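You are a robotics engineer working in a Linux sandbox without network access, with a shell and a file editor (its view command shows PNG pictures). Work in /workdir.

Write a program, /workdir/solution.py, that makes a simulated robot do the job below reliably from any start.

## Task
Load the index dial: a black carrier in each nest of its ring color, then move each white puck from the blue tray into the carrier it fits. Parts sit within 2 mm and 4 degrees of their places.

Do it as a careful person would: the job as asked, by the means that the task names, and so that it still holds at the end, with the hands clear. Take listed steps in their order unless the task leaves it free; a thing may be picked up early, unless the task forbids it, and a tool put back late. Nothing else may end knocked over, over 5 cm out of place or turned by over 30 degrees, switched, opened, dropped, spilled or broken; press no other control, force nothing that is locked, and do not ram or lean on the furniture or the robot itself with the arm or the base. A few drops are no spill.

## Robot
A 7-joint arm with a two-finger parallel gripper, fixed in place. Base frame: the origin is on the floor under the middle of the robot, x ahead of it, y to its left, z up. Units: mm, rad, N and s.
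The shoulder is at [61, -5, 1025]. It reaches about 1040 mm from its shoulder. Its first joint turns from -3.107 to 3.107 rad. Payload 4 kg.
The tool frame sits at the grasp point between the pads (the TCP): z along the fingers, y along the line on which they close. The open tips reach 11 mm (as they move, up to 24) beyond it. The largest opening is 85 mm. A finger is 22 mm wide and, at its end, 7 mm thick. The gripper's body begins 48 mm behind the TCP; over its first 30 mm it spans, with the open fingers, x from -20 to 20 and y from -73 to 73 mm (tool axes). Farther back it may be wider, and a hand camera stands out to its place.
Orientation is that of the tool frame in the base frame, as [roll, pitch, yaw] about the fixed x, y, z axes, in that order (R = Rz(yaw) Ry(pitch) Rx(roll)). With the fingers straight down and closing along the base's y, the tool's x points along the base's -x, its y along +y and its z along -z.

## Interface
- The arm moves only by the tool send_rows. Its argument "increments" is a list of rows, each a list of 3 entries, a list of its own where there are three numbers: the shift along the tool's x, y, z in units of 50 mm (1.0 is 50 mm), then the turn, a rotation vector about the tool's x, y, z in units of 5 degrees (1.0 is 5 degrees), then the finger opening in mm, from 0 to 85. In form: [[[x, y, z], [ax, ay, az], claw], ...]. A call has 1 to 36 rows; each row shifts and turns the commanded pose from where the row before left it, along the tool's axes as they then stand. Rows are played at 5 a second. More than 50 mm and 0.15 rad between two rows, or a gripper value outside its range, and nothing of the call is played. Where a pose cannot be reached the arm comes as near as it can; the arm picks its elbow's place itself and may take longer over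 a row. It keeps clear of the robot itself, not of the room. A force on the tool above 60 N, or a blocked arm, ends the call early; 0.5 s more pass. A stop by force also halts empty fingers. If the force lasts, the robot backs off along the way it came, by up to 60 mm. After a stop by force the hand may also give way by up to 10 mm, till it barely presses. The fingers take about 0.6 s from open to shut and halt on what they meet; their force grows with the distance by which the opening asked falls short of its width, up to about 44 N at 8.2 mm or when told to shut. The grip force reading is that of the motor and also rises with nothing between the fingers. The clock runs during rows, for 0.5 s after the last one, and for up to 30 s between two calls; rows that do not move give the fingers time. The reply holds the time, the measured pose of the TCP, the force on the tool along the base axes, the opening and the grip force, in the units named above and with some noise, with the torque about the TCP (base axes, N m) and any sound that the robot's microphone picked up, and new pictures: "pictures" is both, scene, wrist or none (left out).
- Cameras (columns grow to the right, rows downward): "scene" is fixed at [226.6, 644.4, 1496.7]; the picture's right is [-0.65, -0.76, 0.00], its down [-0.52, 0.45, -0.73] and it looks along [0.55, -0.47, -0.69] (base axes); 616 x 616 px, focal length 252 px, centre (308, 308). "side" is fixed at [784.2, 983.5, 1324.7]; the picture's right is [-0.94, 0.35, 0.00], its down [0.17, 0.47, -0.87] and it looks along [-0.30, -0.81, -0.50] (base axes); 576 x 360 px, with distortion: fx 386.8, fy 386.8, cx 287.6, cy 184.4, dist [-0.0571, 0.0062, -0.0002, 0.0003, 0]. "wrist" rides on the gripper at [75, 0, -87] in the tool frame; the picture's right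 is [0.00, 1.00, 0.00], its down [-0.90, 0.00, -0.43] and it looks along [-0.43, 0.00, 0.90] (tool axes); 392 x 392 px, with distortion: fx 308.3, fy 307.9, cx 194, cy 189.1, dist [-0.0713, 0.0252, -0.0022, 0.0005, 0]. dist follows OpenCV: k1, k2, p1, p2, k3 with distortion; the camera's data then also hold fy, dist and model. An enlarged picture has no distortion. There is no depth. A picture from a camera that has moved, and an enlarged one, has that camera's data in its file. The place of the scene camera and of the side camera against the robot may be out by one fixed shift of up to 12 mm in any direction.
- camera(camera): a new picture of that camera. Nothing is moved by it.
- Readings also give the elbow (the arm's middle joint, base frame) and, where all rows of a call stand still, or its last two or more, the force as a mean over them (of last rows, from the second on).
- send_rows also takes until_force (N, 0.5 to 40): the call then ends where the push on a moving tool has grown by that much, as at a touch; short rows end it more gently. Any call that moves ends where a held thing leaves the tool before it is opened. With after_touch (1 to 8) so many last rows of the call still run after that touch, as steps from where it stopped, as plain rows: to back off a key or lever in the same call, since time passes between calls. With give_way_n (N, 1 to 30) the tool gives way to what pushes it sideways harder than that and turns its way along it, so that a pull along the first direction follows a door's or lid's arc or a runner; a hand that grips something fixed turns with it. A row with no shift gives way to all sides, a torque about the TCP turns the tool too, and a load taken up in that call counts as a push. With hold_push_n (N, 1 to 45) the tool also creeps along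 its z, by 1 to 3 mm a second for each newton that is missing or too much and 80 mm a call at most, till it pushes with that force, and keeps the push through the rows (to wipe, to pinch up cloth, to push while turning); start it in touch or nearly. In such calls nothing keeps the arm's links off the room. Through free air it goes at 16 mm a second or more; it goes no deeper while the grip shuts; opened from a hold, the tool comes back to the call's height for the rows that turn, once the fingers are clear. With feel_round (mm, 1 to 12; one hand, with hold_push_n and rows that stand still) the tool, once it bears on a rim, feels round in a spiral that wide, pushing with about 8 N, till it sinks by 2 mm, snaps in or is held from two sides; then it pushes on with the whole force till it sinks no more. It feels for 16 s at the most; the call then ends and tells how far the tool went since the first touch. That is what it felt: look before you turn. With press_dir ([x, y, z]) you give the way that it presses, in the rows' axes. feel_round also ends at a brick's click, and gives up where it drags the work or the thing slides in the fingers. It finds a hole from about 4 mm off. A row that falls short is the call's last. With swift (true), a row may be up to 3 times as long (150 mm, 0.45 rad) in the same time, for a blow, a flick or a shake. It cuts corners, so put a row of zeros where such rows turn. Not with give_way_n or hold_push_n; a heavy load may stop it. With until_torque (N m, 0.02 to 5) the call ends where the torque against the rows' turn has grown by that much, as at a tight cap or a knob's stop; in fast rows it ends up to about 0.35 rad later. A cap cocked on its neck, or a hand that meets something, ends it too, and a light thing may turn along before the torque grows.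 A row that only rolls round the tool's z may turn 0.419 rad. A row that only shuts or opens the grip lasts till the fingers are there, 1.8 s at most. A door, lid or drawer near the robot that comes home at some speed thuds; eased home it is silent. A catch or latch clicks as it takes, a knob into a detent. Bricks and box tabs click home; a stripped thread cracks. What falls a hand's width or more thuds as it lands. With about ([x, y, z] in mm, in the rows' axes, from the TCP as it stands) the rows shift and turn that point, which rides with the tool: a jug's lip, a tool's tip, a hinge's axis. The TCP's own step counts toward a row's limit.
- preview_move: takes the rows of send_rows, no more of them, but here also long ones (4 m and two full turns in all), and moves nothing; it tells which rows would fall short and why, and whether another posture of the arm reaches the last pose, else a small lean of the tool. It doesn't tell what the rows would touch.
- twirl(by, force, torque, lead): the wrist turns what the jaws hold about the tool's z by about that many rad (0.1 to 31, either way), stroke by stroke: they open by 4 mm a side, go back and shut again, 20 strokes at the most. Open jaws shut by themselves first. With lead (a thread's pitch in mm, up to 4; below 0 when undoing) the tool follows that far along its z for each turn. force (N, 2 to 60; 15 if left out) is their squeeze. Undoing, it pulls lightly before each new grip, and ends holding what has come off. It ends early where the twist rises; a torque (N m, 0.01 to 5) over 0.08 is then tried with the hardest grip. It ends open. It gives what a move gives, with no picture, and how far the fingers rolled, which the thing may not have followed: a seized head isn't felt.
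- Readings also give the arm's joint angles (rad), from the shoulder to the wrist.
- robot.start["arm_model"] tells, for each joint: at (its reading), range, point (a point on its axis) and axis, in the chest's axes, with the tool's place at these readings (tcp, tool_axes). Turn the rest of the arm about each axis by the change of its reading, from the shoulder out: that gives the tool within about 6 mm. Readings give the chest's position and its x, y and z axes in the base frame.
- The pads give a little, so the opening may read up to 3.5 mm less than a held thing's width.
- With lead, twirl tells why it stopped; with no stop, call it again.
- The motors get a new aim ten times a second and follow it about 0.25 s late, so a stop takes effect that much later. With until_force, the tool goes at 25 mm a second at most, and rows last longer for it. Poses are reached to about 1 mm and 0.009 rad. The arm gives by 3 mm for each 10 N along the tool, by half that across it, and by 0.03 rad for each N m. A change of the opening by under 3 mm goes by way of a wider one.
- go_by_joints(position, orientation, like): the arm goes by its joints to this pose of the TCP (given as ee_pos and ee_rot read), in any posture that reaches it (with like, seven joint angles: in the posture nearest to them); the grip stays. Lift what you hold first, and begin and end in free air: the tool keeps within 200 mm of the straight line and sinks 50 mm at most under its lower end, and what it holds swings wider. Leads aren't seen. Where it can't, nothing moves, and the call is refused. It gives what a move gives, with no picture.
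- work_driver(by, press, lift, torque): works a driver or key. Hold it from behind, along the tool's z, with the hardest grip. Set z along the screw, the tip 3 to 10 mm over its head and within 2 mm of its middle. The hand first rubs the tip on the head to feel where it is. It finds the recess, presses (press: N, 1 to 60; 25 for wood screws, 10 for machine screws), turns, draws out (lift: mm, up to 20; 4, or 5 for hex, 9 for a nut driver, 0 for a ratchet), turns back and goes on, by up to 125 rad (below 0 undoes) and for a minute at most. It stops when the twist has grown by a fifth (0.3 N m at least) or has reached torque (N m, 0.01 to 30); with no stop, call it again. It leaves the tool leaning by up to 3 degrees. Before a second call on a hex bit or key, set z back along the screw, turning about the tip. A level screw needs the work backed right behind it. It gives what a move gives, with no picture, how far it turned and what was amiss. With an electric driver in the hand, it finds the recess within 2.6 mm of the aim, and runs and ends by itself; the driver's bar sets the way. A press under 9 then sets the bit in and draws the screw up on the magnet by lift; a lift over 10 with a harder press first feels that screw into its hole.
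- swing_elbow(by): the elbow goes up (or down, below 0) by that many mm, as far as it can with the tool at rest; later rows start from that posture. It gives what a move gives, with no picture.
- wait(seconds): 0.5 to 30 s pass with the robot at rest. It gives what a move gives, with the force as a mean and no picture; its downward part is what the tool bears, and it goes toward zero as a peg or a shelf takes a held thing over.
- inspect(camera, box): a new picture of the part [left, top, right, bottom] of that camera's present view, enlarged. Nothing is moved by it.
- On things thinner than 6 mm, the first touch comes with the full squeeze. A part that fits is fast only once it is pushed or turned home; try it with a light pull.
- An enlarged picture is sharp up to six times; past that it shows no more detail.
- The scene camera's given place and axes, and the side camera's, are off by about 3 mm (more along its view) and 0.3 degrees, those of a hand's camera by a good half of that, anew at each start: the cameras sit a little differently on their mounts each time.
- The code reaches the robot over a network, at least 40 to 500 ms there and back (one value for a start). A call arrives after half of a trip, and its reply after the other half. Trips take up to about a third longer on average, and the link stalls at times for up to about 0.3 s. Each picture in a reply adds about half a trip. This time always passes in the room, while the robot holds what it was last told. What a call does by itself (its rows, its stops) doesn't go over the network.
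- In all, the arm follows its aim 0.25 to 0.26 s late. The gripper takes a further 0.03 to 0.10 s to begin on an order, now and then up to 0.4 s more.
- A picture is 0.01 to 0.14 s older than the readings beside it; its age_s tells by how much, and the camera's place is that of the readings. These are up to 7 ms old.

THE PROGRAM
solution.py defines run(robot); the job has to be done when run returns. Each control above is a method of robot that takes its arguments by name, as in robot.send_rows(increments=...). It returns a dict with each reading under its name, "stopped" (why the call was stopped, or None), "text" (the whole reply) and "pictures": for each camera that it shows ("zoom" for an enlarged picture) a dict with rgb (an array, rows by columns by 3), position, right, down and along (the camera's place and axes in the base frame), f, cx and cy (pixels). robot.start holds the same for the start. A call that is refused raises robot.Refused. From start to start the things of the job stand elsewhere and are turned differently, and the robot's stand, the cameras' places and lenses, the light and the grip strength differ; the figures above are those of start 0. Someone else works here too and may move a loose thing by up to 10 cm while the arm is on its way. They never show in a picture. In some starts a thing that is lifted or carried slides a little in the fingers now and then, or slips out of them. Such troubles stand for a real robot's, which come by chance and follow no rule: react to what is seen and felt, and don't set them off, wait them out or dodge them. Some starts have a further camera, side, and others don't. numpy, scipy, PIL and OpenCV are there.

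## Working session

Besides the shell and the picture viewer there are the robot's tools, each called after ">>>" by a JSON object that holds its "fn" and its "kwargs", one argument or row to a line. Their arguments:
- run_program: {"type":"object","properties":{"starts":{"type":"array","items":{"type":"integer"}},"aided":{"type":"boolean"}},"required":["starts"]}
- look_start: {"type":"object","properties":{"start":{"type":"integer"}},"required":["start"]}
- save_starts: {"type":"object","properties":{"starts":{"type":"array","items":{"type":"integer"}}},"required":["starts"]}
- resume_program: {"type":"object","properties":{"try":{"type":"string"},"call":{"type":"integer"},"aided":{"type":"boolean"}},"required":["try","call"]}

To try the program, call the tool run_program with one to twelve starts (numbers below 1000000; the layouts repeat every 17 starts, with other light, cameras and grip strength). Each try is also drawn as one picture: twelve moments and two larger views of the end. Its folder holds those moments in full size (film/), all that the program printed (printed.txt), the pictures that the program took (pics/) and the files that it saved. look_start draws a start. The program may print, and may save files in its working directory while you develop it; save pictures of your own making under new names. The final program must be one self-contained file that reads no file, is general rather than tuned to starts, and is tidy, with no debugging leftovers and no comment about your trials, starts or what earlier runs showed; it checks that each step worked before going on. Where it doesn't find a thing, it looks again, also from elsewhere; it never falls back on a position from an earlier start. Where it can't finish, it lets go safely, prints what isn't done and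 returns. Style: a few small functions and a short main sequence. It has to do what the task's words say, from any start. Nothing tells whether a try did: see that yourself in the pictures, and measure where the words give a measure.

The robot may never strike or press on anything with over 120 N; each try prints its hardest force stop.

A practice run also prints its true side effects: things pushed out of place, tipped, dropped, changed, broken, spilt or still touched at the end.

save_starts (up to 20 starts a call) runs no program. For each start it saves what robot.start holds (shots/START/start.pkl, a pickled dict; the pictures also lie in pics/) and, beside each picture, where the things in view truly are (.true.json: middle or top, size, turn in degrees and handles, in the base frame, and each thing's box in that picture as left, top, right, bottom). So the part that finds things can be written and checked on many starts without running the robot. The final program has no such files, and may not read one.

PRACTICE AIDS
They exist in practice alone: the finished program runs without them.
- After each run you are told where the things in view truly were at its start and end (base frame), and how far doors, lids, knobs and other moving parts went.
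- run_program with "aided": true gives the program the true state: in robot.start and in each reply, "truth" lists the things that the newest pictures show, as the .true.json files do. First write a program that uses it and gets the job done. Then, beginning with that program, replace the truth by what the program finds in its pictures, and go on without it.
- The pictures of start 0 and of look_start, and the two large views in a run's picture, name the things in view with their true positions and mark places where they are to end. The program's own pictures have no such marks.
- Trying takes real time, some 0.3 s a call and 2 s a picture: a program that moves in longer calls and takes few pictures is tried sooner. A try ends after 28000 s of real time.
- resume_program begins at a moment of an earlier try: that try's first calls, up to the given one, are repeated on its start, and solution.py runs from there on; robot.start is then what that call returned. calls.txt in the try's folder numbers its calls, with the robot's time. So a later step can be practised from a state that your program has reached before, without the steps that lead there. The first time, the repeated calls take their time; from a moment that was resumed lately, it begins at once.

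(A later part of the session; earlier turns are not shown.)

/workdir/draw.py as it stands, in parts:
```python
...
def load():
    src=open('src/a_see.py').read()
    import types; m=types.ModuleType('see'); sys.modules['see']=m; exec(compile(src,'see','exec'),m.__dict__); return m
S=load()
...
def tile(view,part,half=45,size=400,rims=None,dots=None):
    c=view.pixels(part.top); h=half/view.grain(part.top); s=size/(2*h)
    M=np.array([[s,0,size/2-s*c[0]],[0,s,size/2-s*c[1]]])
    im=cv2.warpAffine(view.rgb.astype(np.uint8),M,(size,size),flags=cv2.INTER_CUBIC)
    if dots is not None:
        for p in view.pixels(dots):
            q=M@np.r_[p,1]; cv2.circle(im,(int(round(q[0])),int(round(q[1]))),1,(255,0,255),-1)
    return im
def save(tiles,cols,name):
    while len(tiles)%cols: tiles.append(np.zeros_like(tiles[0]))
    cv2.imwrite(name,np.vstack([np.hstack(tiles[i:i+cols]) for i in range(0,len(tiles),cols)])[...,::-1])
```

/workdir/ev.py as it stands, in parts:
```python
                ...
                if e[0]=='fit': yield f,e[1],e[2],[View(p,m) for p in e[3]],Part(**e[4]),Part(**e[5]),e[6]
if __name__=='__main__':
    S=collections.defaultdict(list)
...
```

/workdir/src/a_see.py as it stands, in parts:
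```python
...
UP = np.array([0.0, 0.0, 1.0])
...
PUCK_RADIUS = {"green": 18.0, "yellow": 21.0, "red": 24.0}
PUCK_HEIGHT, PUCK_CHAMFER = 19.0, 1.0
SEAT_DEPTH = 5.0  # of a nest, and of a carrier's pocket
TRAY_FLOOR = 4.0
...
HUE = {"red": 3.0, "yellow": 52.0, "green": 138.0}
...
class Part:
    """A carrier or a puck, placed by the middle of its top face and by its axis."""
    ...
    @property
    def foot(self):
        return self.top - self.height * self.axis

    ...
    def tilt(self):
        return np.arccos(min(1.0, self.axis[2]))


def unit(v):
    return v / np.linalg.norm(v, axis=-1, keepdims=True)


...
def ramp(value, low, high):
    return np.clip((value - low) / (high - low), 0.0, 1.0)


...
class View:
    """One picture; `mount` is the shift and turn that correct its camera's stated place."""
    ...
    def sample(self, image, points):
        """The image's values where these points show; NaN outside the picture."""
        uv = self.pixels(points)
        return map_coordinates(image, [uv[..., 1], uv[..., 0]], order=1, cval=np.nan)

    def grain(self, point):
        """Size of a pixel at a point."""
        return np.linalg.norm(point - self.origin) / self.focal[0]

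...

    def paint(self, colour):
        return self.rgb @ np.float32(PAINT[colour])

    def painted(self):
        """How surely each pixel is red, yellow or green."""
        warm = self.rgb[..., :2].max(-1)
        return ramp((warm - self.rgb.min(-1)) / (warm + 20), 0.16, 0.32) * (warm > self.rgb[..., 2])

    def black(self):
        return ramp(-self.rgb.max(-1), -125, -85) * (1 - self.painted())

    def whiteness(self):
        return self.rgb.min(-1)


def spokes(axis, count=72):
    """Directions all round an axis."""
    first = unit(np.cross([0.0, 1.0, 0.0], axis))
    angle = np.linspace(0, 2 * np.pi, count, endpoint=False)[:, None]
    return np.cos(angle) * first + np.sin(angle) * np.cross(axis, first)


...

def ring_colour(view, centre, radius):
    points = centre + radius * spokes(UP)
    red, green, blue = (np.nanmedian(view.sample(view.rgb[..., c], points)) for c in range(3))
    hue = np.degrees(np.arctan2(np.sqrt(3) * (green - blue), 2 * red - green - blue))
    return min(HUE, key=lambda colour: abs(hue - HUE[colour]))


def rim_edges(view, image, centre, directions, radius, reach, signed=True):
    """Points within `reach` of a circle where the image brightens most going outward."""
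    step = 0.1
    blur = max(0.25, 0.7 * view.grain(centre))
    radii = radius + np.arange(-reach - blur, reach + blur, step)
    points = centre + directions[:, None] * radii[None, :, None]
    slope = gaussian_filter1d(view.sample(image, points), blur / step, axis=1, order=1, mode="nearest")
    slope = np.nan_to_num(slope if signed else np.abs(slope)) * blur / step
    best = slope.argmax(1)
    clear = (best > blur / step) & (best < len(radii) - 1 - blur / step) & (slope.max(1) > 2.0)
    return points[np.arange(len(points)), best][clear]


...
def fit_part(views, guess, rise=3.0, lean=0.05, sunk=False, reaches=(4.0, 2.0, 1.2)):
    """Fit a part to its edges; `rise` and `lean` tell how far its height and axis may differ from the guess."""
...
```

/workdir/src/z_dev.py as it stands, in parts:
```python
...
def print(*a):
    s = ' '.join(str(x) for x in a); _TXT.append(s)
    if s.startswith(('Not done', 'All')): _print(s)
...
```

```bash
cd /workdir && cat > src/a_tumble.py <<'E'


def silhouette(origin, part, centres, axes):
    """Points round a part's silhouette in many poses at once, and the outward directions there."""
    turns = np.pi * np.r_[np.arange(0.5, 24) / 12, 0, 0, 1, 1][:, None]
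    ends = np.r_[[0.5] * 12, [-0.5] * 12, [0.2, -0.2] * 2][:, None]
    sight = unit(centres - origin)[:, None]
    facing = np.sum(axes[:, None] * sight, -1, keepdims=True)
    axes = axes[:, None] * np.where(facing < 0, 1, -1)
    side = unit(np.cross(axes, sight))
    spoke = np.cos(turns) * side + np.sin(turns) * np.cross(side, axes)
    outward = unit(spoke * np.abs(facing) + axes * np.sum(spoke * sight, -1, keepdims=True))
    return centres[:, None] + part.radius * spoke + ends * part.height * axes, outward


def silhouette_match(view, part, centres, axes, slack):
    """For each pose, how well the picture shows the part's body inside its silhouette and an edge along it."""
    rim, outward = silhouette(view.origin, part, centres, axes)
    white = view.whiteness()
    inside, outside = (view.sample(white, rim + way * slack * outward) for way in (-1, 1))
    body = view.sample(white, 0.6 * rim[:, ::2] + 0.4 * centres[:, None])
    if part.kind == "carrier":
        edge, body = ramp(outside - inside, 5, 40), ramp(-body, -125, -95)
    else:
        edge, body = ramp(np.abs(outside - inside), 4, 25) * ramp(inside, 60, 90), ramp(body, 80, 120)
    return np.nan_to_num(edge, nan=0.3).mean(1) * np.nan_to_num(body, nan=0.7).mean(1) ** 2


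def fit_tumbled(views, part, near, spread, table, others):
    """The pose, however tilted, in which a part best fits the pictures; it lies away from the `others`."""
    rng = np.random.default_rng(0)
    count = int(300 * spread)
    centres = np.r_[near[:2], table] + rng.uniform([-spread, -spread, 9], [spread, spread, 70], (count, 3))
    axes = unit(rng.normal(size=(count, 3)) * [1, 1, 1.5])
    for slack in (7.0, 5.0, 4.0, 3.0, 2.2, 1.6, 1.2, 1.0):
        score = np.mean([silhouette_match(view, part, centres, axes, slack) for view in views], 0)
        for other in others:
            score *= np.linalg.norm(centres - other, axis=1) > 16
        best = np.argsort(-score)[:int(30 * slack)]
        centre, axis, match = centres[best[0]], axes[best[0]], score[best[0]]
        centres = (centres[best] + rng.normal(0, 0.5 * slack, (40, len(best), 3))).reshape(-1, 3)
        axes = unit(axes[best] + rng.normal(0, 0.035 * slack, (40, len(best), 3))).reshape(-1, 3)
    return centre, axis * np.sign(axis[2]), match
E
cat > ex4.py <<'E'
from draw import *
import glob,time
from multiprocessing import Pool
exec(compile(open('src/a_tumble.py').read(),'t','exec'),S.__dict__)
D=[d for f in sorted(glob.glob('runs/011*/tumbled.pkl')) for d in pickle.load(open(f,'rb'))]
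def job(i):
    d=D[i]; t=d['true']; c=np.array(t['centre']); part=S.Part(d['kind'],d['colour'],c,S.UP); table=d['dial'][2]-32
    others=[np.array(o['centre']) for o in d['truth'] if 'test '+d['kind'] in o['name'] and o['centre']!=t['centre']]+[d['dial']-2*S.UP]
    t0=time.time()
    W=[S.View(p,d['mount']) for p in d['wide']]
    a=S.fit_tumbled(W,part,d['near'],130,table,others); t1=time.time()-t0
    n=S.fit_tumbled(W,part,d['near'],130,table,others+[c])
    C=[S.View(p,d['mount']) for p in d['close']]
    b=S.fit_tumbled(C,part,c+[5,-4,0],15,table,others) if C else a
    tl=lambda x: np.degrees(np.arccos(x[1][2]))
    s='%2d %s %s true t%3d | wide %5.1f t%2.0f m%.2f none m%.2f | close %4.1f t%2.0f m%.2f  %.0fs'%(i,d['kind'][0],d['colour'][0],min(t['tilt'],180-t['tilt']),np.linalg.norm(a[0]-c),tl(a),a[2],n[2],np.linalg.norm(b[0]-c),tl(b),b[2],t1)
    T=[]
    for v in (C or W):
        rim,_=S.silhouette(v.origin,part,b[0][None],b[1][None]); T.append(tile(v,S.replace(part,top=c),55,200,dots=rim[0]))
    return s,T
if __name__=='__main__':
    idx=[int(x) for x in sys.argv[1:]] or [i for i,d in enumerate(D) if d['true']['tilt'] not in ((0,180) if d['kind']=='puck' else (0,))]
    with Pool(2) as P: R=P.map(job,idx)
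    print('\n'.join(r[0] for r in R)); save([t for r in R for t in r[1]],9,'my/tu.png')
E
time OMP_NUM_THREADS=1 python3 ex4.py
```

```text
 0 c y true t 23 | wide  11.2 t36 m0.48 none m0.32 | close  8.5 t31 m0.51  2s
 1 c r true t  0 | wide   0.6 t 4 m0.80 none m0.39 | close  0.7 t10 m0.85  2s
 2 c g true t  0 | wide   1.0 t 2 m0.78 none m0.63 | close  1.7 t11 m0.82  2s
 7 c r true t  0 | wide   0.5 t 3 m0.91 none m0.70 | close  0.6 t13 m0.75  2s
10 c g true t 24 | wide   2.1 t25 m0.82 none m0.50 | close  1.0 t30 m0.78  2s
13 p r true t 18 | wide   0.9 t24 m1.00 none m0.78 | close  1.1 t23 m1.00  2s
15 p y true t 44 | wide   0.3 t48 m0.99 none m0.72 | close  1.2 t49 m0.99  2s
16 c y true t 19 | wide   8.3 t 7 m0.62 none m0.40 | close  0.7 t25 m0.83  2s
18 c r true t 25 | wide   3.1 t26 m0.63 none m0.38 | close  4.4 t52 m0.58  2s
19 c g true t 24 | wide   4.7 t59 m0.60 none m0.46 | close  3.7 t55 m0.65  2s
24 p r true t 31 | wide   3.9 t75 m0.80 none m0.67 | close  1.5 t77 m0.73  2s
25 p g true t 90 | wide  52.7 t34 m0.73 none m0.73 | close  0.6 t85 m0.67  2s
26 c r true t  0 | wide   0.8 t 5 m0.88 none m0.46 | close  1.3 t12 m0.83  2s
27 c r true t 26 | wide   4.0 t62 m0.57 none m0.48 | close  3.2 t24 m0.72  2s
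29 c g true t 20 | wide 150.0 t58 m0.51 none m0.50 | close  4.5 t54 m0.49  2s
33 p r true t 18 | wide   2.0 t22 m0.93 none m0.66 | close  0.9 t17 m0.98  2s
36 c y true t  0 | wide   2.0 t 4 m0.90 none m0.46 | close  0.9 t11 m0.80  2s
37 c y true t  0 | wide   0.6 t 2 m0.86 none m0.60 | close  1.7 t10 m0.85  2s
40 p r true t 18 | wide   2.3 t20 m0.92 none m0.66 | close  0.7 t18 m1.00  2s
42 p y true t 20 | wide   1.7 t20 m1.00 none m0.74 | close  0.6 t22 m1.00  2s
43 p g true t 90 | wide 231.5 t52 m0.65 none m0.66 | close  2.0 t89 m0.78  2s
real	1m0.307s
user	1m35.036s
sys	0m7.315s
```

View /workdir/my/tu.png

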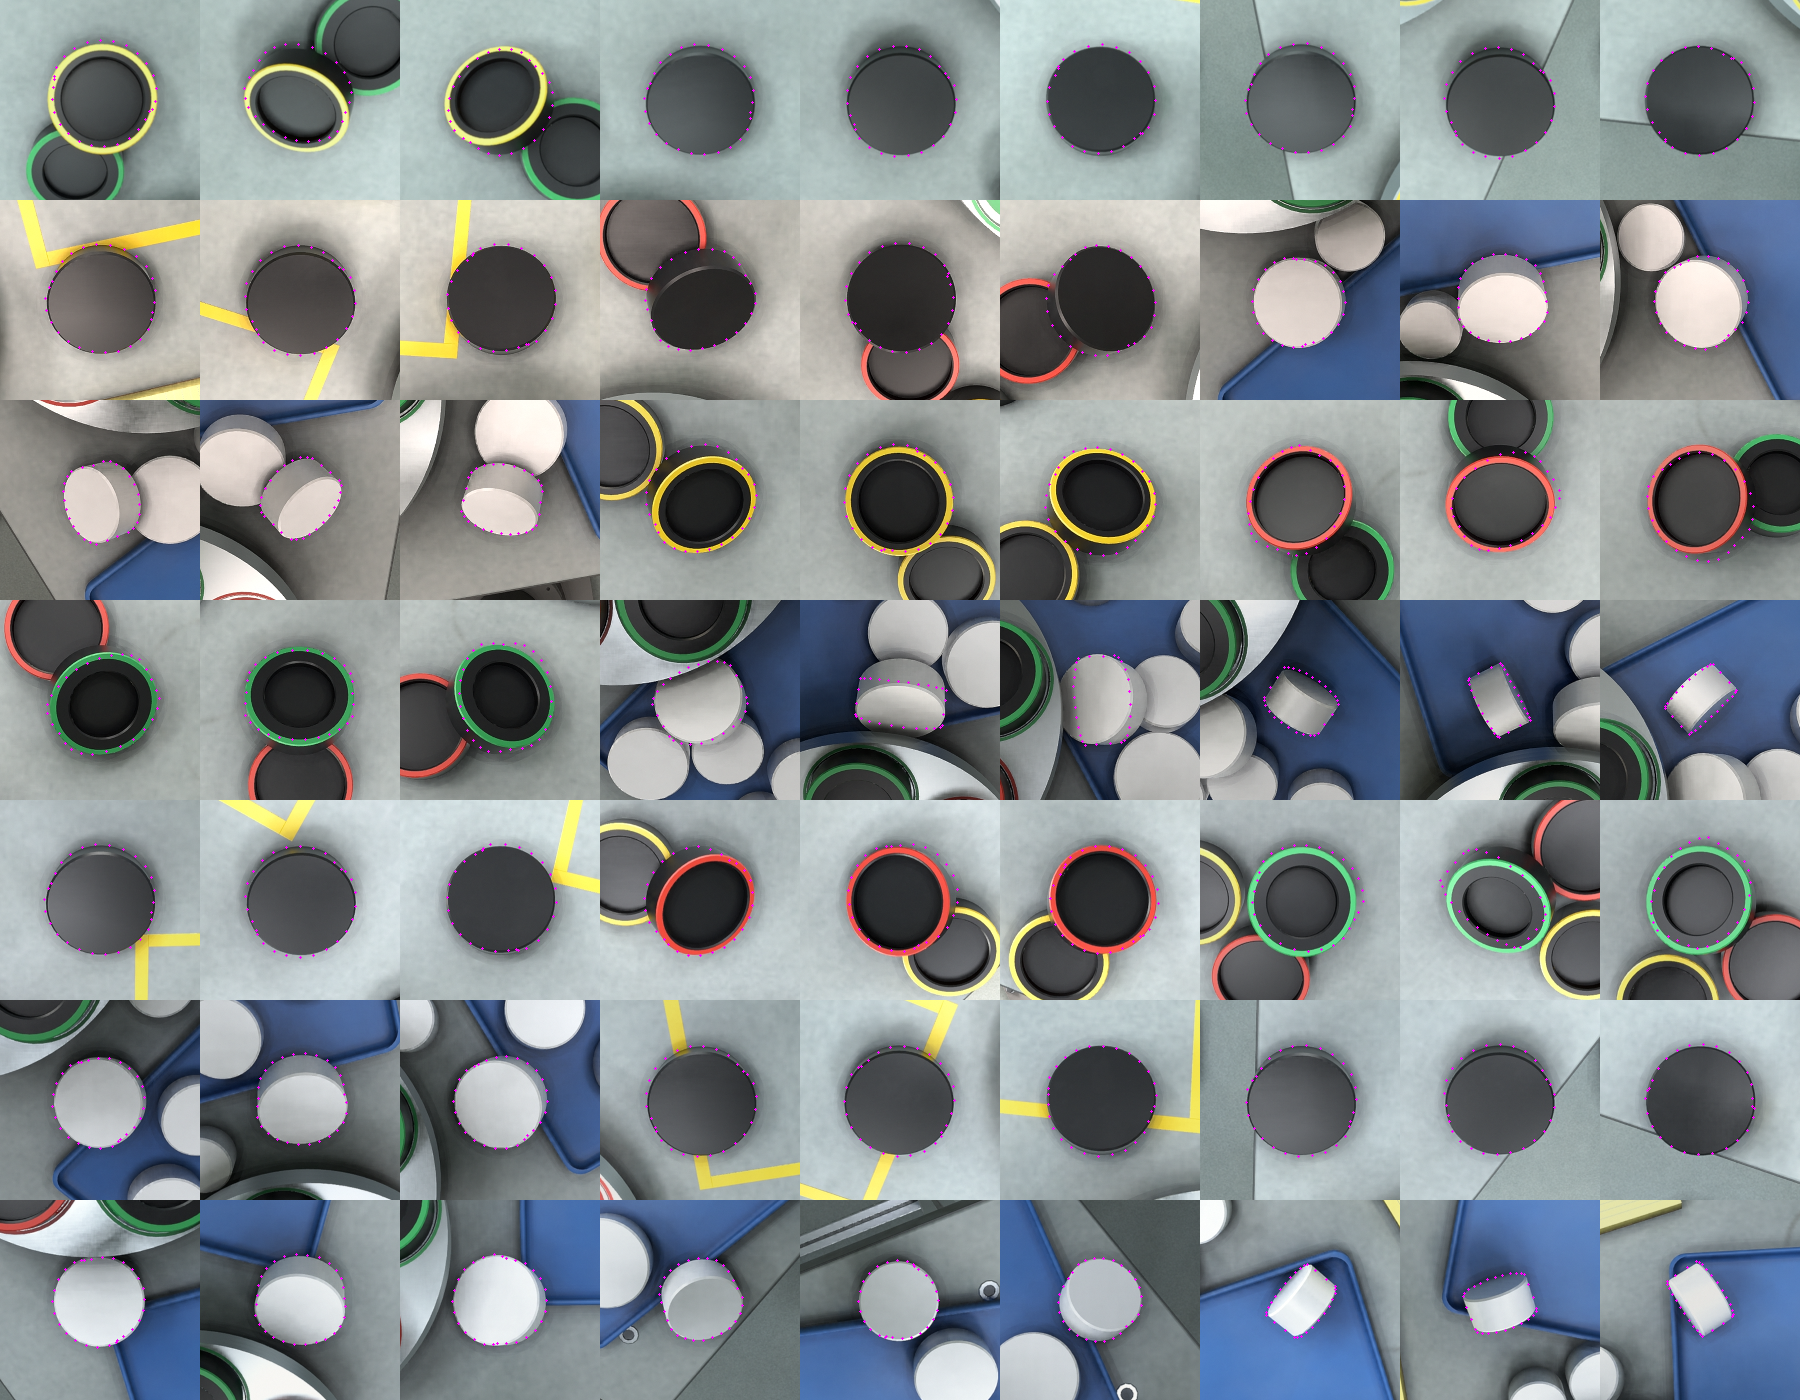

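```bash
cd /workdir && python3 - <<'E'
a=open('src/a_see.py').read()
old=a[a.index('def ring_colour'):a.index('def rim_edges')]
new='''def ring_colour(view, centre, radius):
    hue = np.nanmedian(view.sample(view.hue(), centre + radius * spokes(UP)))
    return min(HUE, key=lambda colour: abs(hue - HUE[colour]))


'''
a=a.replace(old,new)
a=a.replace('''    def paint(self, colour):''','''    def hue(self):
        red, green, blue = np.moveaxis(self.rgb, -1, 0)
        return np.degrees(np.arctan2(np.sqrt(3) * (green - blue), 2 * red - green - blue))

    def paint(self, colour):''')
open('src/a_see.py','w').write(a)
E
cat > src/a_tumble.py <<'E'


def pose_match(view, part, centres, axes, slack):
    """How well a picture bears out each of many poses of a part, to within `slack`."""
    turns = np.pi * np.arange(0.5, 24)[:, None] / 12
    centres, axes, sight = centres[:, None], axes[:, None], unit(centres - view.origin)[:, None]
    facing = -np.sum(axes * sight, -1, keepdims=True)
    front = axes * np.sign(facing)
    side = unit(np.cross(front, sight))
    spoke = np.cos(turns) * side + np.sin(turns) * np.cross(side, front)
    outward = unit(spoke * np.abs(facing) + front * np.sum(spoke * sight, -1, keepdims=True))
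    half = (part.height / 2 - PUCK_CHAMFER) * front
    face = centres + half + part.radius * spoke
    silhouette = np.where(turns < np.pi, face, face - 2 * half)

    def mean(image, points, unseen):
        return np.nan_to_num(view.sample(image, points), nan=unseen).mean(1)

    def step(image, points):
        inside, outside = (view.sample(image, points + way * slack * outward) for way in (-1, 1))
        return np.nan_to_num(inside - outside)

    if part.kind == "carrier":
        paint = view.painted() * (np.abs(view.hue() - HUE[part.colour]) < 24)
        body = np.maximum(view.black(), paint)
        paint = maximum_filter(paint, int(2 * (slack - 1) / view.grain(part.top)) | 1)
        ring = face - 1.6 * spoke + PUCK_CHAMFER * front
        front_fits = np.where(facing[:, 0, 0] > 0, mean(paint, ring, 0.5), 0.9 * mean(view.black(), ring - slack * spoke, 0.5))
        edges = ramp(step(body, silhouette), 0.0, 0.7).mean(1) * front_fits
    else:
        body = ramp(view.whiteness(), 60, 110)
        edges = np.mean([ramp(np.abs(step(view.whiteness(), rim)), 4, 25).mean(1) for rim in (silhouette, face)], 0)
    return edges * mean(body, 0.6 * silhouette[:, ::2] + 0.4 * centres, 0.7) ** 2


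def fit_tumbled(views, part, spread, table, others):
    """The pose, however tilted, within `spread` of a part's and clear of `others` that best fits the pictures."""
    rng = np.random.default_rng(0)
    count = int(500 * spread)
    centres = np.r_[part.top[:2], table] + rng.uniform([-spread, -spread, 9], [spread, spread, 70], (count, 3))
    axes = unit(rng.normal(size=(count, 3)) * [1, 1, 1.5])
    for slack in (7.0, 5.0, 4.0, 3.0, 2.2, 1.6, 1.2, 1.0):
        score = np.mean([pose_match(view, part, centres, axes, slack) for view in views], 0)
        for other in others:
            score *= np.linalg.norm(centres - other, axis=1) > 16
        best = np.argsort(-score)[:int(40 * slack)]
        centre, axis, match = centres[best[0]], axes[best[0]], score[best[0]]
        centres = (centres[best] + rng.normal(0, 0.5 * slack, (40, len(best), 3))).reshape(-1, 3)
        axes = unit(axes[best] + rng.normal(0, 0.04 * slack, (40, len(best), 3))).reshape(-1, 3)
    if part.kind == "puck":
        axis = axis * np.sign(axis[2])
    return replace(part, top=centre + axis * part.height / 2, axis=axis, match=match)
E
cat > ex4.py <<'E'
from draw import *
import glob,time
from multiprocessing import Pool
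exec(compile(open('src/a_tumble.py').read(),'t','exec'),S.__dict__)
D=[d for f in sorted(glob.glob('runs/011*/tumbled.pkl')) for d in pickle.load(open(f,'rb'))]
def job(i):
    d=D[i]; t=d['true']; c=np.array(t['centre']); part=S.Part(d['kind'],d['colour'],d['near'],S.UP); table=d['dial'][2]-32
    others=[np.array(o['centre']) for o in d['truth'] if 'test '+d['kind'] in o['name'] and o['centre']!=t['centre']]+[d['dial']-2*S.UP]
    t0=time.time()
    W=[S.View(p,d['mount']) for p in d['wide']]
    a=S.fit_tumbled(W,part,130,table,others); t1=time.time()-t0
    C=[S.View(p,d['mount']) for p in d['close']]
    b=S.fit_tumbled(C,S.replace(part,top=c+[5,-4,0]),15,table,others) if C else a
    f=lambda p:'%5.1f t%3.0f m%.2f'%(np.linalg.norm((p.top+p.foot)/2-c),np.degrees(p.tilt),p.match)
    return '%2d %s %s t%3d | %s | %s %.0fs'%(i,d['kind'][0],d['colour'][0],t['tilt'] if d['kind']=='carrier' else min(t['tilt'],180-t['tilt']),f(a),f(b),t1)
if __name__=='__main__':
    idx=[int(x) for x in sys.argv[1:]] or sorted(range(len(D)),key=lambda i:D[i]['kind'])
    with Pool(2) as P: R=P.map(job,idx)
    print('\n'.join('   '.join(R[i:i+2]) for i in range(0,len(R),2)))
E
time OMP_NUM_THREADS=1 python3 ex4.py
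```

```text
 0 c y t 23 |   1.7 t 25 m0.58 |   1.2 t 24 m0.65 5s    1 c r t180 |   1.4 t171 m0.68 |   0.6 t179 m0.67 6s
 2 c g t180 |   2.8 t158 m0.59 |   2.1 t155 m0.56 6s    7 c r t180 |   1.1 t174 m0.64 |   0.8 t176 m0.56 6s
 8 c r t  0 |   2.0 t  6 m0.86 |   2.0 t  5 m0.75 6s    9 c y t  0 |   2.8 t 13 m0.67 |   2.1 t  8 m0.81 6s
10 c g t156 |   1.8 t148 m0.56 |   1.5 t152 m0.57 5s   16 c y t 19 |   1.0 t 14 m0.42 |   1.2 t 21 m0.66 6s
17 c y t  0 |   3.0 t  3 m0.50 |   0.9 t  6 m0.70 6s   18 c r t 25 |   2.0 t 27 m0.58 |   0.7 t 27 m0.67 6s
19 c g t 24 |   2.1 t 15 m0.37 |   0.9 t 21 m0.58 5s   26 c r t180 |   1.0 t178 m0.64 |   0.8 t175 m0.66 6s
27 c r t 26 |   2.3 t 24 m0.53 |   1.8 t 27 m0.71 6s   28 c y t  0 |   2.4 t  7 m0.61 |   2.7 t  6 m0.75 5s
29 c g t 20 |   1.3 t 23 m0.54 |   0.6 t 22 m0.61 5s   36 c y t180 |   0.8 t176 m0.67 |   1.7 t177 m0.65 6s
37 c y t180 |   1.7 t146 m0.64 |   1.7 t169 m0.61 6s   38 c g t  0 |   1.3 t  2 m0.90 |   1.9 t  3 m0.89 6s
 3 p r t  0 |   3.5 t  3 m0.98 |   1.7 t  4 m1.00 4s    4 p y t  0 |   2.3 t 18 m1.00 |   3.0 t  2 m1.00 4s
 5 p y t  0 |   3.7 t  0 m1.00 |   1.7 t  3 m1.00 4s    6 p r t  0 |   4.2 t  8 m0.98 |   2.7 t  2 m1.00 5s
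11 p g t  0 | 101.7 t 17 m0.95 |   2.7 t  6 m0.93 4s   12 p y t  0 |   0.6 t  1 m0.97 |   2.7 t  2 m1.00 4s
13 p r t 18 |   1.3 t 21 m1.00 |   1.2 t 19 m1.00 4s   14 p r t  0 |   2.0 t  2 m0.99 |   2.2 t  3 m1.00 4s
15 p y t 44 |   1.2 t 42 m1.00 |   1.5 t 42 m1.00 4s   20 p g t  0 |   4.2 t  7 m1.00 |   2.9 t  1 m1.00 4s
21 p r t  0 |   2.1 t  4 m0.98 |   1.9 t  3 m1.00 4s   22 p y t  0 |   0.8 t  4 m1.00 |   2.1 t  2 m1.00 4s
23 p y t  0 |   2.1 t 19 m1.00 |   2.0 t  2 m0.98 5s   24 p r t 31 |   1.4 t 37 m0.86 |   3.8 t 36 m0.82 4s
25 p g t 90 |   2.6 t 89 m0.97 |   1.1 t 89 m0.85 5s   30 p g t  0 |   3.7 t 12 m0.94 |   1.5 t 14 m0.96 5s
31 p y t  0 |   3.8 t  3 m1.00 |   2.7 t  3 m1.00 5s   32 p r t  0 |   2.0 t  7 m0.80 |   2.4 t  3 m1.00 4s
33 p r t 18 |   2.0 t 17 m1.00 |   0.7 t 19 m1.00 5s   34 p y t  0 |   2.3 t 11 m0.95 |   2.3 t 16 m0.97 4s
35 p g t  0 |   2.1 t  3 m0.99 |   3.1 t  1 m1.00 5s   39 p g t  0 |  77.2 t 11 m0.95 |   1.6 t  9 m0.91 5s
40 p r t 18 |   1.0 t 14 m0.94 |   1.4 t 21 m1.00 4s   41 p y t  0 |   2.8 t 17 m0.95 |   2.7 t  9 m0.97 4s
42 p y t 20 |   3.4 t  6 m0.94 |   1.0 t  7 m0.96 5s   43 p g t 90 | 227.3 t 46 m0.58 |   3.1 t 90 m0.83 5s
real	2m47.467s
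user	4m40.804s
sys	0m30.788s
```

```bash
cd /workdir && cat > src/a_tumble.py <<'E'


def pose_match(view, part, centres, axes, slack):
    """How well a picture bears out each of many poses of a part, to within `slack`."""
    def mean(image, points):
        return np.nan_to_num(view.sample(image, points), nan=0.6).mean(1)

    def step(image, points):
        return np.nan_to_num(view.sample(image, points - slack * outward) - view.sample(image, points + slack * outward))

    turns = np.pi * np.arange(0.5, 24)[:, None] / 12
    centres, axes, sight = centres[:, None], axes[:, None], unit(centres - view.origin)[:, None]
    facing = -np.sum(axes * sight, -1, keepdims=True)
    front = axes * np.sign(facing)
    side = unit(np.cross(front, sight))
    spoke = np.cos(turns) * side + np.sin(turns) * np.cross(side, front)
    outward = unit(spoke * np.abs(facing) + front * np.sum(spoke * sight, -1, keepdims=True))
    half = (part.height / 2 - CHAMFER) * front
    face = centres + half + part.radius * spoke
    silhouette = np.where(turns < np.pi, face, face - 2 * half)
    if part.kind == "carrier":
        paint = view.painted() * (np.abs(view.hue() - HUE[part.colour]) < 24)
        body = np.maximum(view.black(), paint)
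        paint = maximum_filter(paint, int(2 * (slack - 1) / view.grain(part.top)) | 1)
        ring = face - 1.6 * spoke + CHAMFER * front
        top, bottom = mean(paint, ring), 0.9 * mean(view.black(), ring - slack * spoke)
        edges = ramp(step(body, silhouette), 0.0, 0.7).mean(1) * np.where(facing.ravel() > 0, top, bottom)
    else:
        body = ramp(view.whiteness(), 60, 110)
        edges = np.mean([ramp(np.abs(step(view.whiteness(), rim)), 4, 25) for rim in (silhouette, face)], (0, 2))
    return edges * mean(body, 0.6 * silhouette[:, ::2] + 0.4 * centres) ** 2


def fit_tumbled(views, part, spread, table, others):
    """Search ever more finely for a part in any pose, within `spread` of its last place and not among `others`."""
    def resting(axes):
        return table + part.radius * np.hypot(*axes.T[:2]) + part.height / 2 * np.abs(axes[:, 2])

    rng = np.random.default_rng(0)
    axes = unit(rng.normal(size=(int(300 * spread), 3)) * [1, 1, 2])
    centres = part.centre + rng.uniform(-spread, spread, axes.shape)
    centres[:, 2] = resting(axes) + 60 * rng.random(len(axes)) ** 3
    for slack in (7.0, 5.0, 4.0, 3.0, 2.2, 1.6, 1.2, 1.0):
        centres[:, 2] = np.maximum(centres[:, 2], resting(axes) - 1.5)
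        score = np.mean([pose_match(view, part, centres, axes, slack) for view in views], 0)
        for other in others:
            score *= np.linalg.norm(centres - other.centre, axis=1) > 16
        best = np.argsort(-score)[:int(40 * slack)]
        centre, axis, match = centres[best[0]], axes[best[0]], score[best[0]]
        centres = (centres[best] + rng.normal(0, 0.5 * slack, (40, len(best), 3))).reshape(-1, 3)
        axes = unit(axes[best] + rng.normal(0, 0.04 * slack, (40, len(best), 3))).reshape(-1, 3)
    if part.kind == "puck":
        axis = axis * np.sign(axis[2])
    return replace(part, top=centre + axis * part.height / 2, axis=axis, match=match)
E
python3 - <<'E'
a=open('src/a_see.py').read()
a=a.replace('PUCK_HEIGHT, PUCK_CHAMFER = 19.0, 1.0\n','PUCK_HEIGHT = 19.0\nCHAMFER = 1.0\n').replace('PUCK_CHAMFER','CHAMFER')
a=a.replace('''    def foot(self):
        return self.top - self.height * self.axis''','''    def centre(self):
        return self.top - self.height / 2 * self.axis''')
a=a.replace("np.arccos(min(1.0, self.axis[2]))","np.arccos(np.clip(self.axis[2], -1.0, 1.0))")
open('src/a_see.py','w').write(a)
e=open('ex4.py').read()
e=e.replace("others=[np.array(o['centre']) for o","others=[S.replace(part,top=np.array(o['centre'])+9*S.UP) for o").replace("+[d['dial']-2*S.UP]","+[S.replace(part,top=d['dial']+7*S.UP)]")
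e=e.replace("part,130,","part,150,").replace("(p.top+p.foot)/2","p.centre")
e=e.replace("    f=lambda p:","    r=S.fit_part(C,b,lean=0.1,sunk=True) if C and b.tilt<0.9 else b\n    f=lambda p:").replace("| %s %.0fs'","| %s | %s'").replace("f(b),t1)","f(b),f(r))")
open('ex4.py','w').write(e)
E
grep -n "\.foot" src/*.py; time OMP_NUM_THREADS=1 python3 ex4.py
```

```text
 0 c y t 23 |   1.5 t 25 m0.59 |   1.1 t 24 m0.65 |   0.9 t 24 m0.94    1 c r t180 |   1.5 t175 m0.66 |   0.3 t177 m0.67 |   0.3 t177 m0.67
 2 c g t180 |   0.6 t178 m0.62 |   1.4 t175 m0.55 |   1.4 t175 m0.55    7 c r t180 |   1.0 t176 m0.64 |   1.0 t178 m0.55 |   1.0 t178 m0.55
 8 c r t  0 |   2.5 t  8 m0.85 |   1.6 t  5 m0.75 |   0.7 t  0 m0.94    9 c y t  0 |   2.3 t  7 m0.67 |   1.9 t  6 m0.81 |   0.9 t  0 m0.92
10 c g t156 |   1.5 t155 m0.55 |   1.6 t154 m0.57 |   1.6 t154 m0.57   16 c y t 19 |   1.7 t 18 m0.41 |   1.1 t 20 m0.66 |   0.1 t 19 m0.90
17 c y t  0 |   2.6 t  3 m0.49 |   1.5 t  6 m0.69 |   0.4 t  0 m0.90   18 c r t 25 |   1.7 t 28 m0.59 |   0.3 t 28 m0.66 |   0.5 t 25 m1.00
19 c g t 24 |   1.3 t 18 m0.43 |   1.3 t 26 m0.58 |   0.7 t 24 m1.00   26 c r t180 |   1.0 t179 m0.64 |   0.5 t177 m0.66 |   0.5 t177 m0.66
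27 c r t 26 |   2.4 t 23 m0.53 |   1.6 t 27 m0.69 |   1.0 t 26 m0.94   28 c y t  0 |   2.3 t  3 m0.61 |   2.7 t  6 m0.75 |   0.9 t  1 m0.85
29 c g t 20 |   1.1 t 22 m0.55 |   0.3 t 22 m0.61 |   1.5 t 21 m0.93   36 c y t180 |   1.1 t180 m0.66 |   1.2 t179 m0.64 |   1.2 t179 m0.64
37 c y t180 |   0.8 t179 m0.65 |   2.4 t173 m0.62 |   2.4 t173 m0.62   38 c g t  0 |   1.2 t  2 m0.90 |   1.6 t  5 m0.88 |   0.9 t  0 m0.91
 3 p r t  0 |   3.8 t  6 m0.98 |   2.4 t  5 m1.00 |   1.1 t  0 m0.80    4 p y t  0 |   5.0 t 18 m1.00 |   2.7 t  3 m1.00 |   1.5 t  0 m0.91
 5 p y t  0 |   4.4 t  1 m1.00 |   3.1 t  6 m1.00 |   1.1 t  1 m0.83    6 p r t  0 |   4.2 t  8 m0.98 |   2.5 t  4 m1.00 |   1.2 t  0 m0.84
11 p g t  0 | 101.8 t 19 m0.95 |   2.5 t  5 m0.92 |   1.2 t  3 m0.81   12 p y t  0 |   0.4 t  5 m0.97 |   2.5 t  2 m1.00 |   1.0 t  0 m0.81
13 p r t 18 |   0.9 t 20 m1.00 |   1.3 t 19 m1.00 |   0.9 t 18 m0.90   14 p r t  0 |   2.6 t  3 m0.99 |   2.1 t  2 m1.00 |   1.0 t  0 m0.91
15 p y t 44 |   0.9 t 42 m1.00 |   1.9 t 44 m1.00 |   0.9 t 43 m0.67   20 p g t  0 |   4.4 t  7 m1.00 |   2.9 t  1 m1.00 |   0.9 t  0 m0.99
21 p r t  0 |   1.9 t  3 m0.98 |   1.7 t  1 m1.00 |   0.8 t  0 m0.96   22 p y t  0 |   2.5 t  3 m1.00 |   1.6 t  2 m1.00 |   0.7 t  0 m0.93
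23 p y t  0 |   1.8 t 17 m1.00 |   2.4 t  5 m0.98 |   1.0 t  0 m0.88   24 p r t 31 |   1.2 t 36 m0.86 |   2.5 t 35 m0.82 |   0.4 t 34 m0.54
25 p g t 90 |   1.3 t 90 m0.98 |   2.3 t 89 m0.84 |   2.3 t 89 m0.84   30 p g t  0 |   4.1 t 16 m0.93 |   3.9 t 14 m0.96 |   1.4 t  1 m0.75
31 p y t  0 |   3.4 t  4 m1.00 |   3.3 t  2 m1.00 |   1.4 t  0 m0.97   32 p r t  0 |   2.5 t  6 m0.80 |   2.7 t  5 m1.00 |   1.6 t  0 m0.98
33 p r t 18 |   2.6 t 16 m1.00 |   2.1 t 19 m1.00 |   1.3 t 19 m0.84   34 p y t  0 |   2.6 t  8 m0.94 |   3.2 t  7 m0.97 |   1.5 t  1 m0.76
35 p g t  0 |   1.0 t  5 m0.99 |   2.5 t  2 m1.00 |   1.6 t  0 m0.84   39 p g t  0 |  76.6 t  4 m0.95 |   3.2 t  7 m0.91 |   1.1 t  3 m0.67
40 p r t 18 |   2.6 t 13 m0.95 |   1.4 t 21 m1.00 |   1.1 t 18 m0.88   41 p y t  0 |   3.9 t 12 m0.94 |   2.6 t  9 m0.97 |   1.0 t  1 m0.87
42 p y t 20 |   1.5 t  8 m0.95 |   1.2 t  7 m0.96 |   1.2 t 11 m0.53   43 p g t 90 | 227.4 t 48 m0.59 |   3.1 t 90 m0.83 |   3.1 t 90 m0.83
real	2m16.266s
user	3m59.473s
sys	0m18.062s
```

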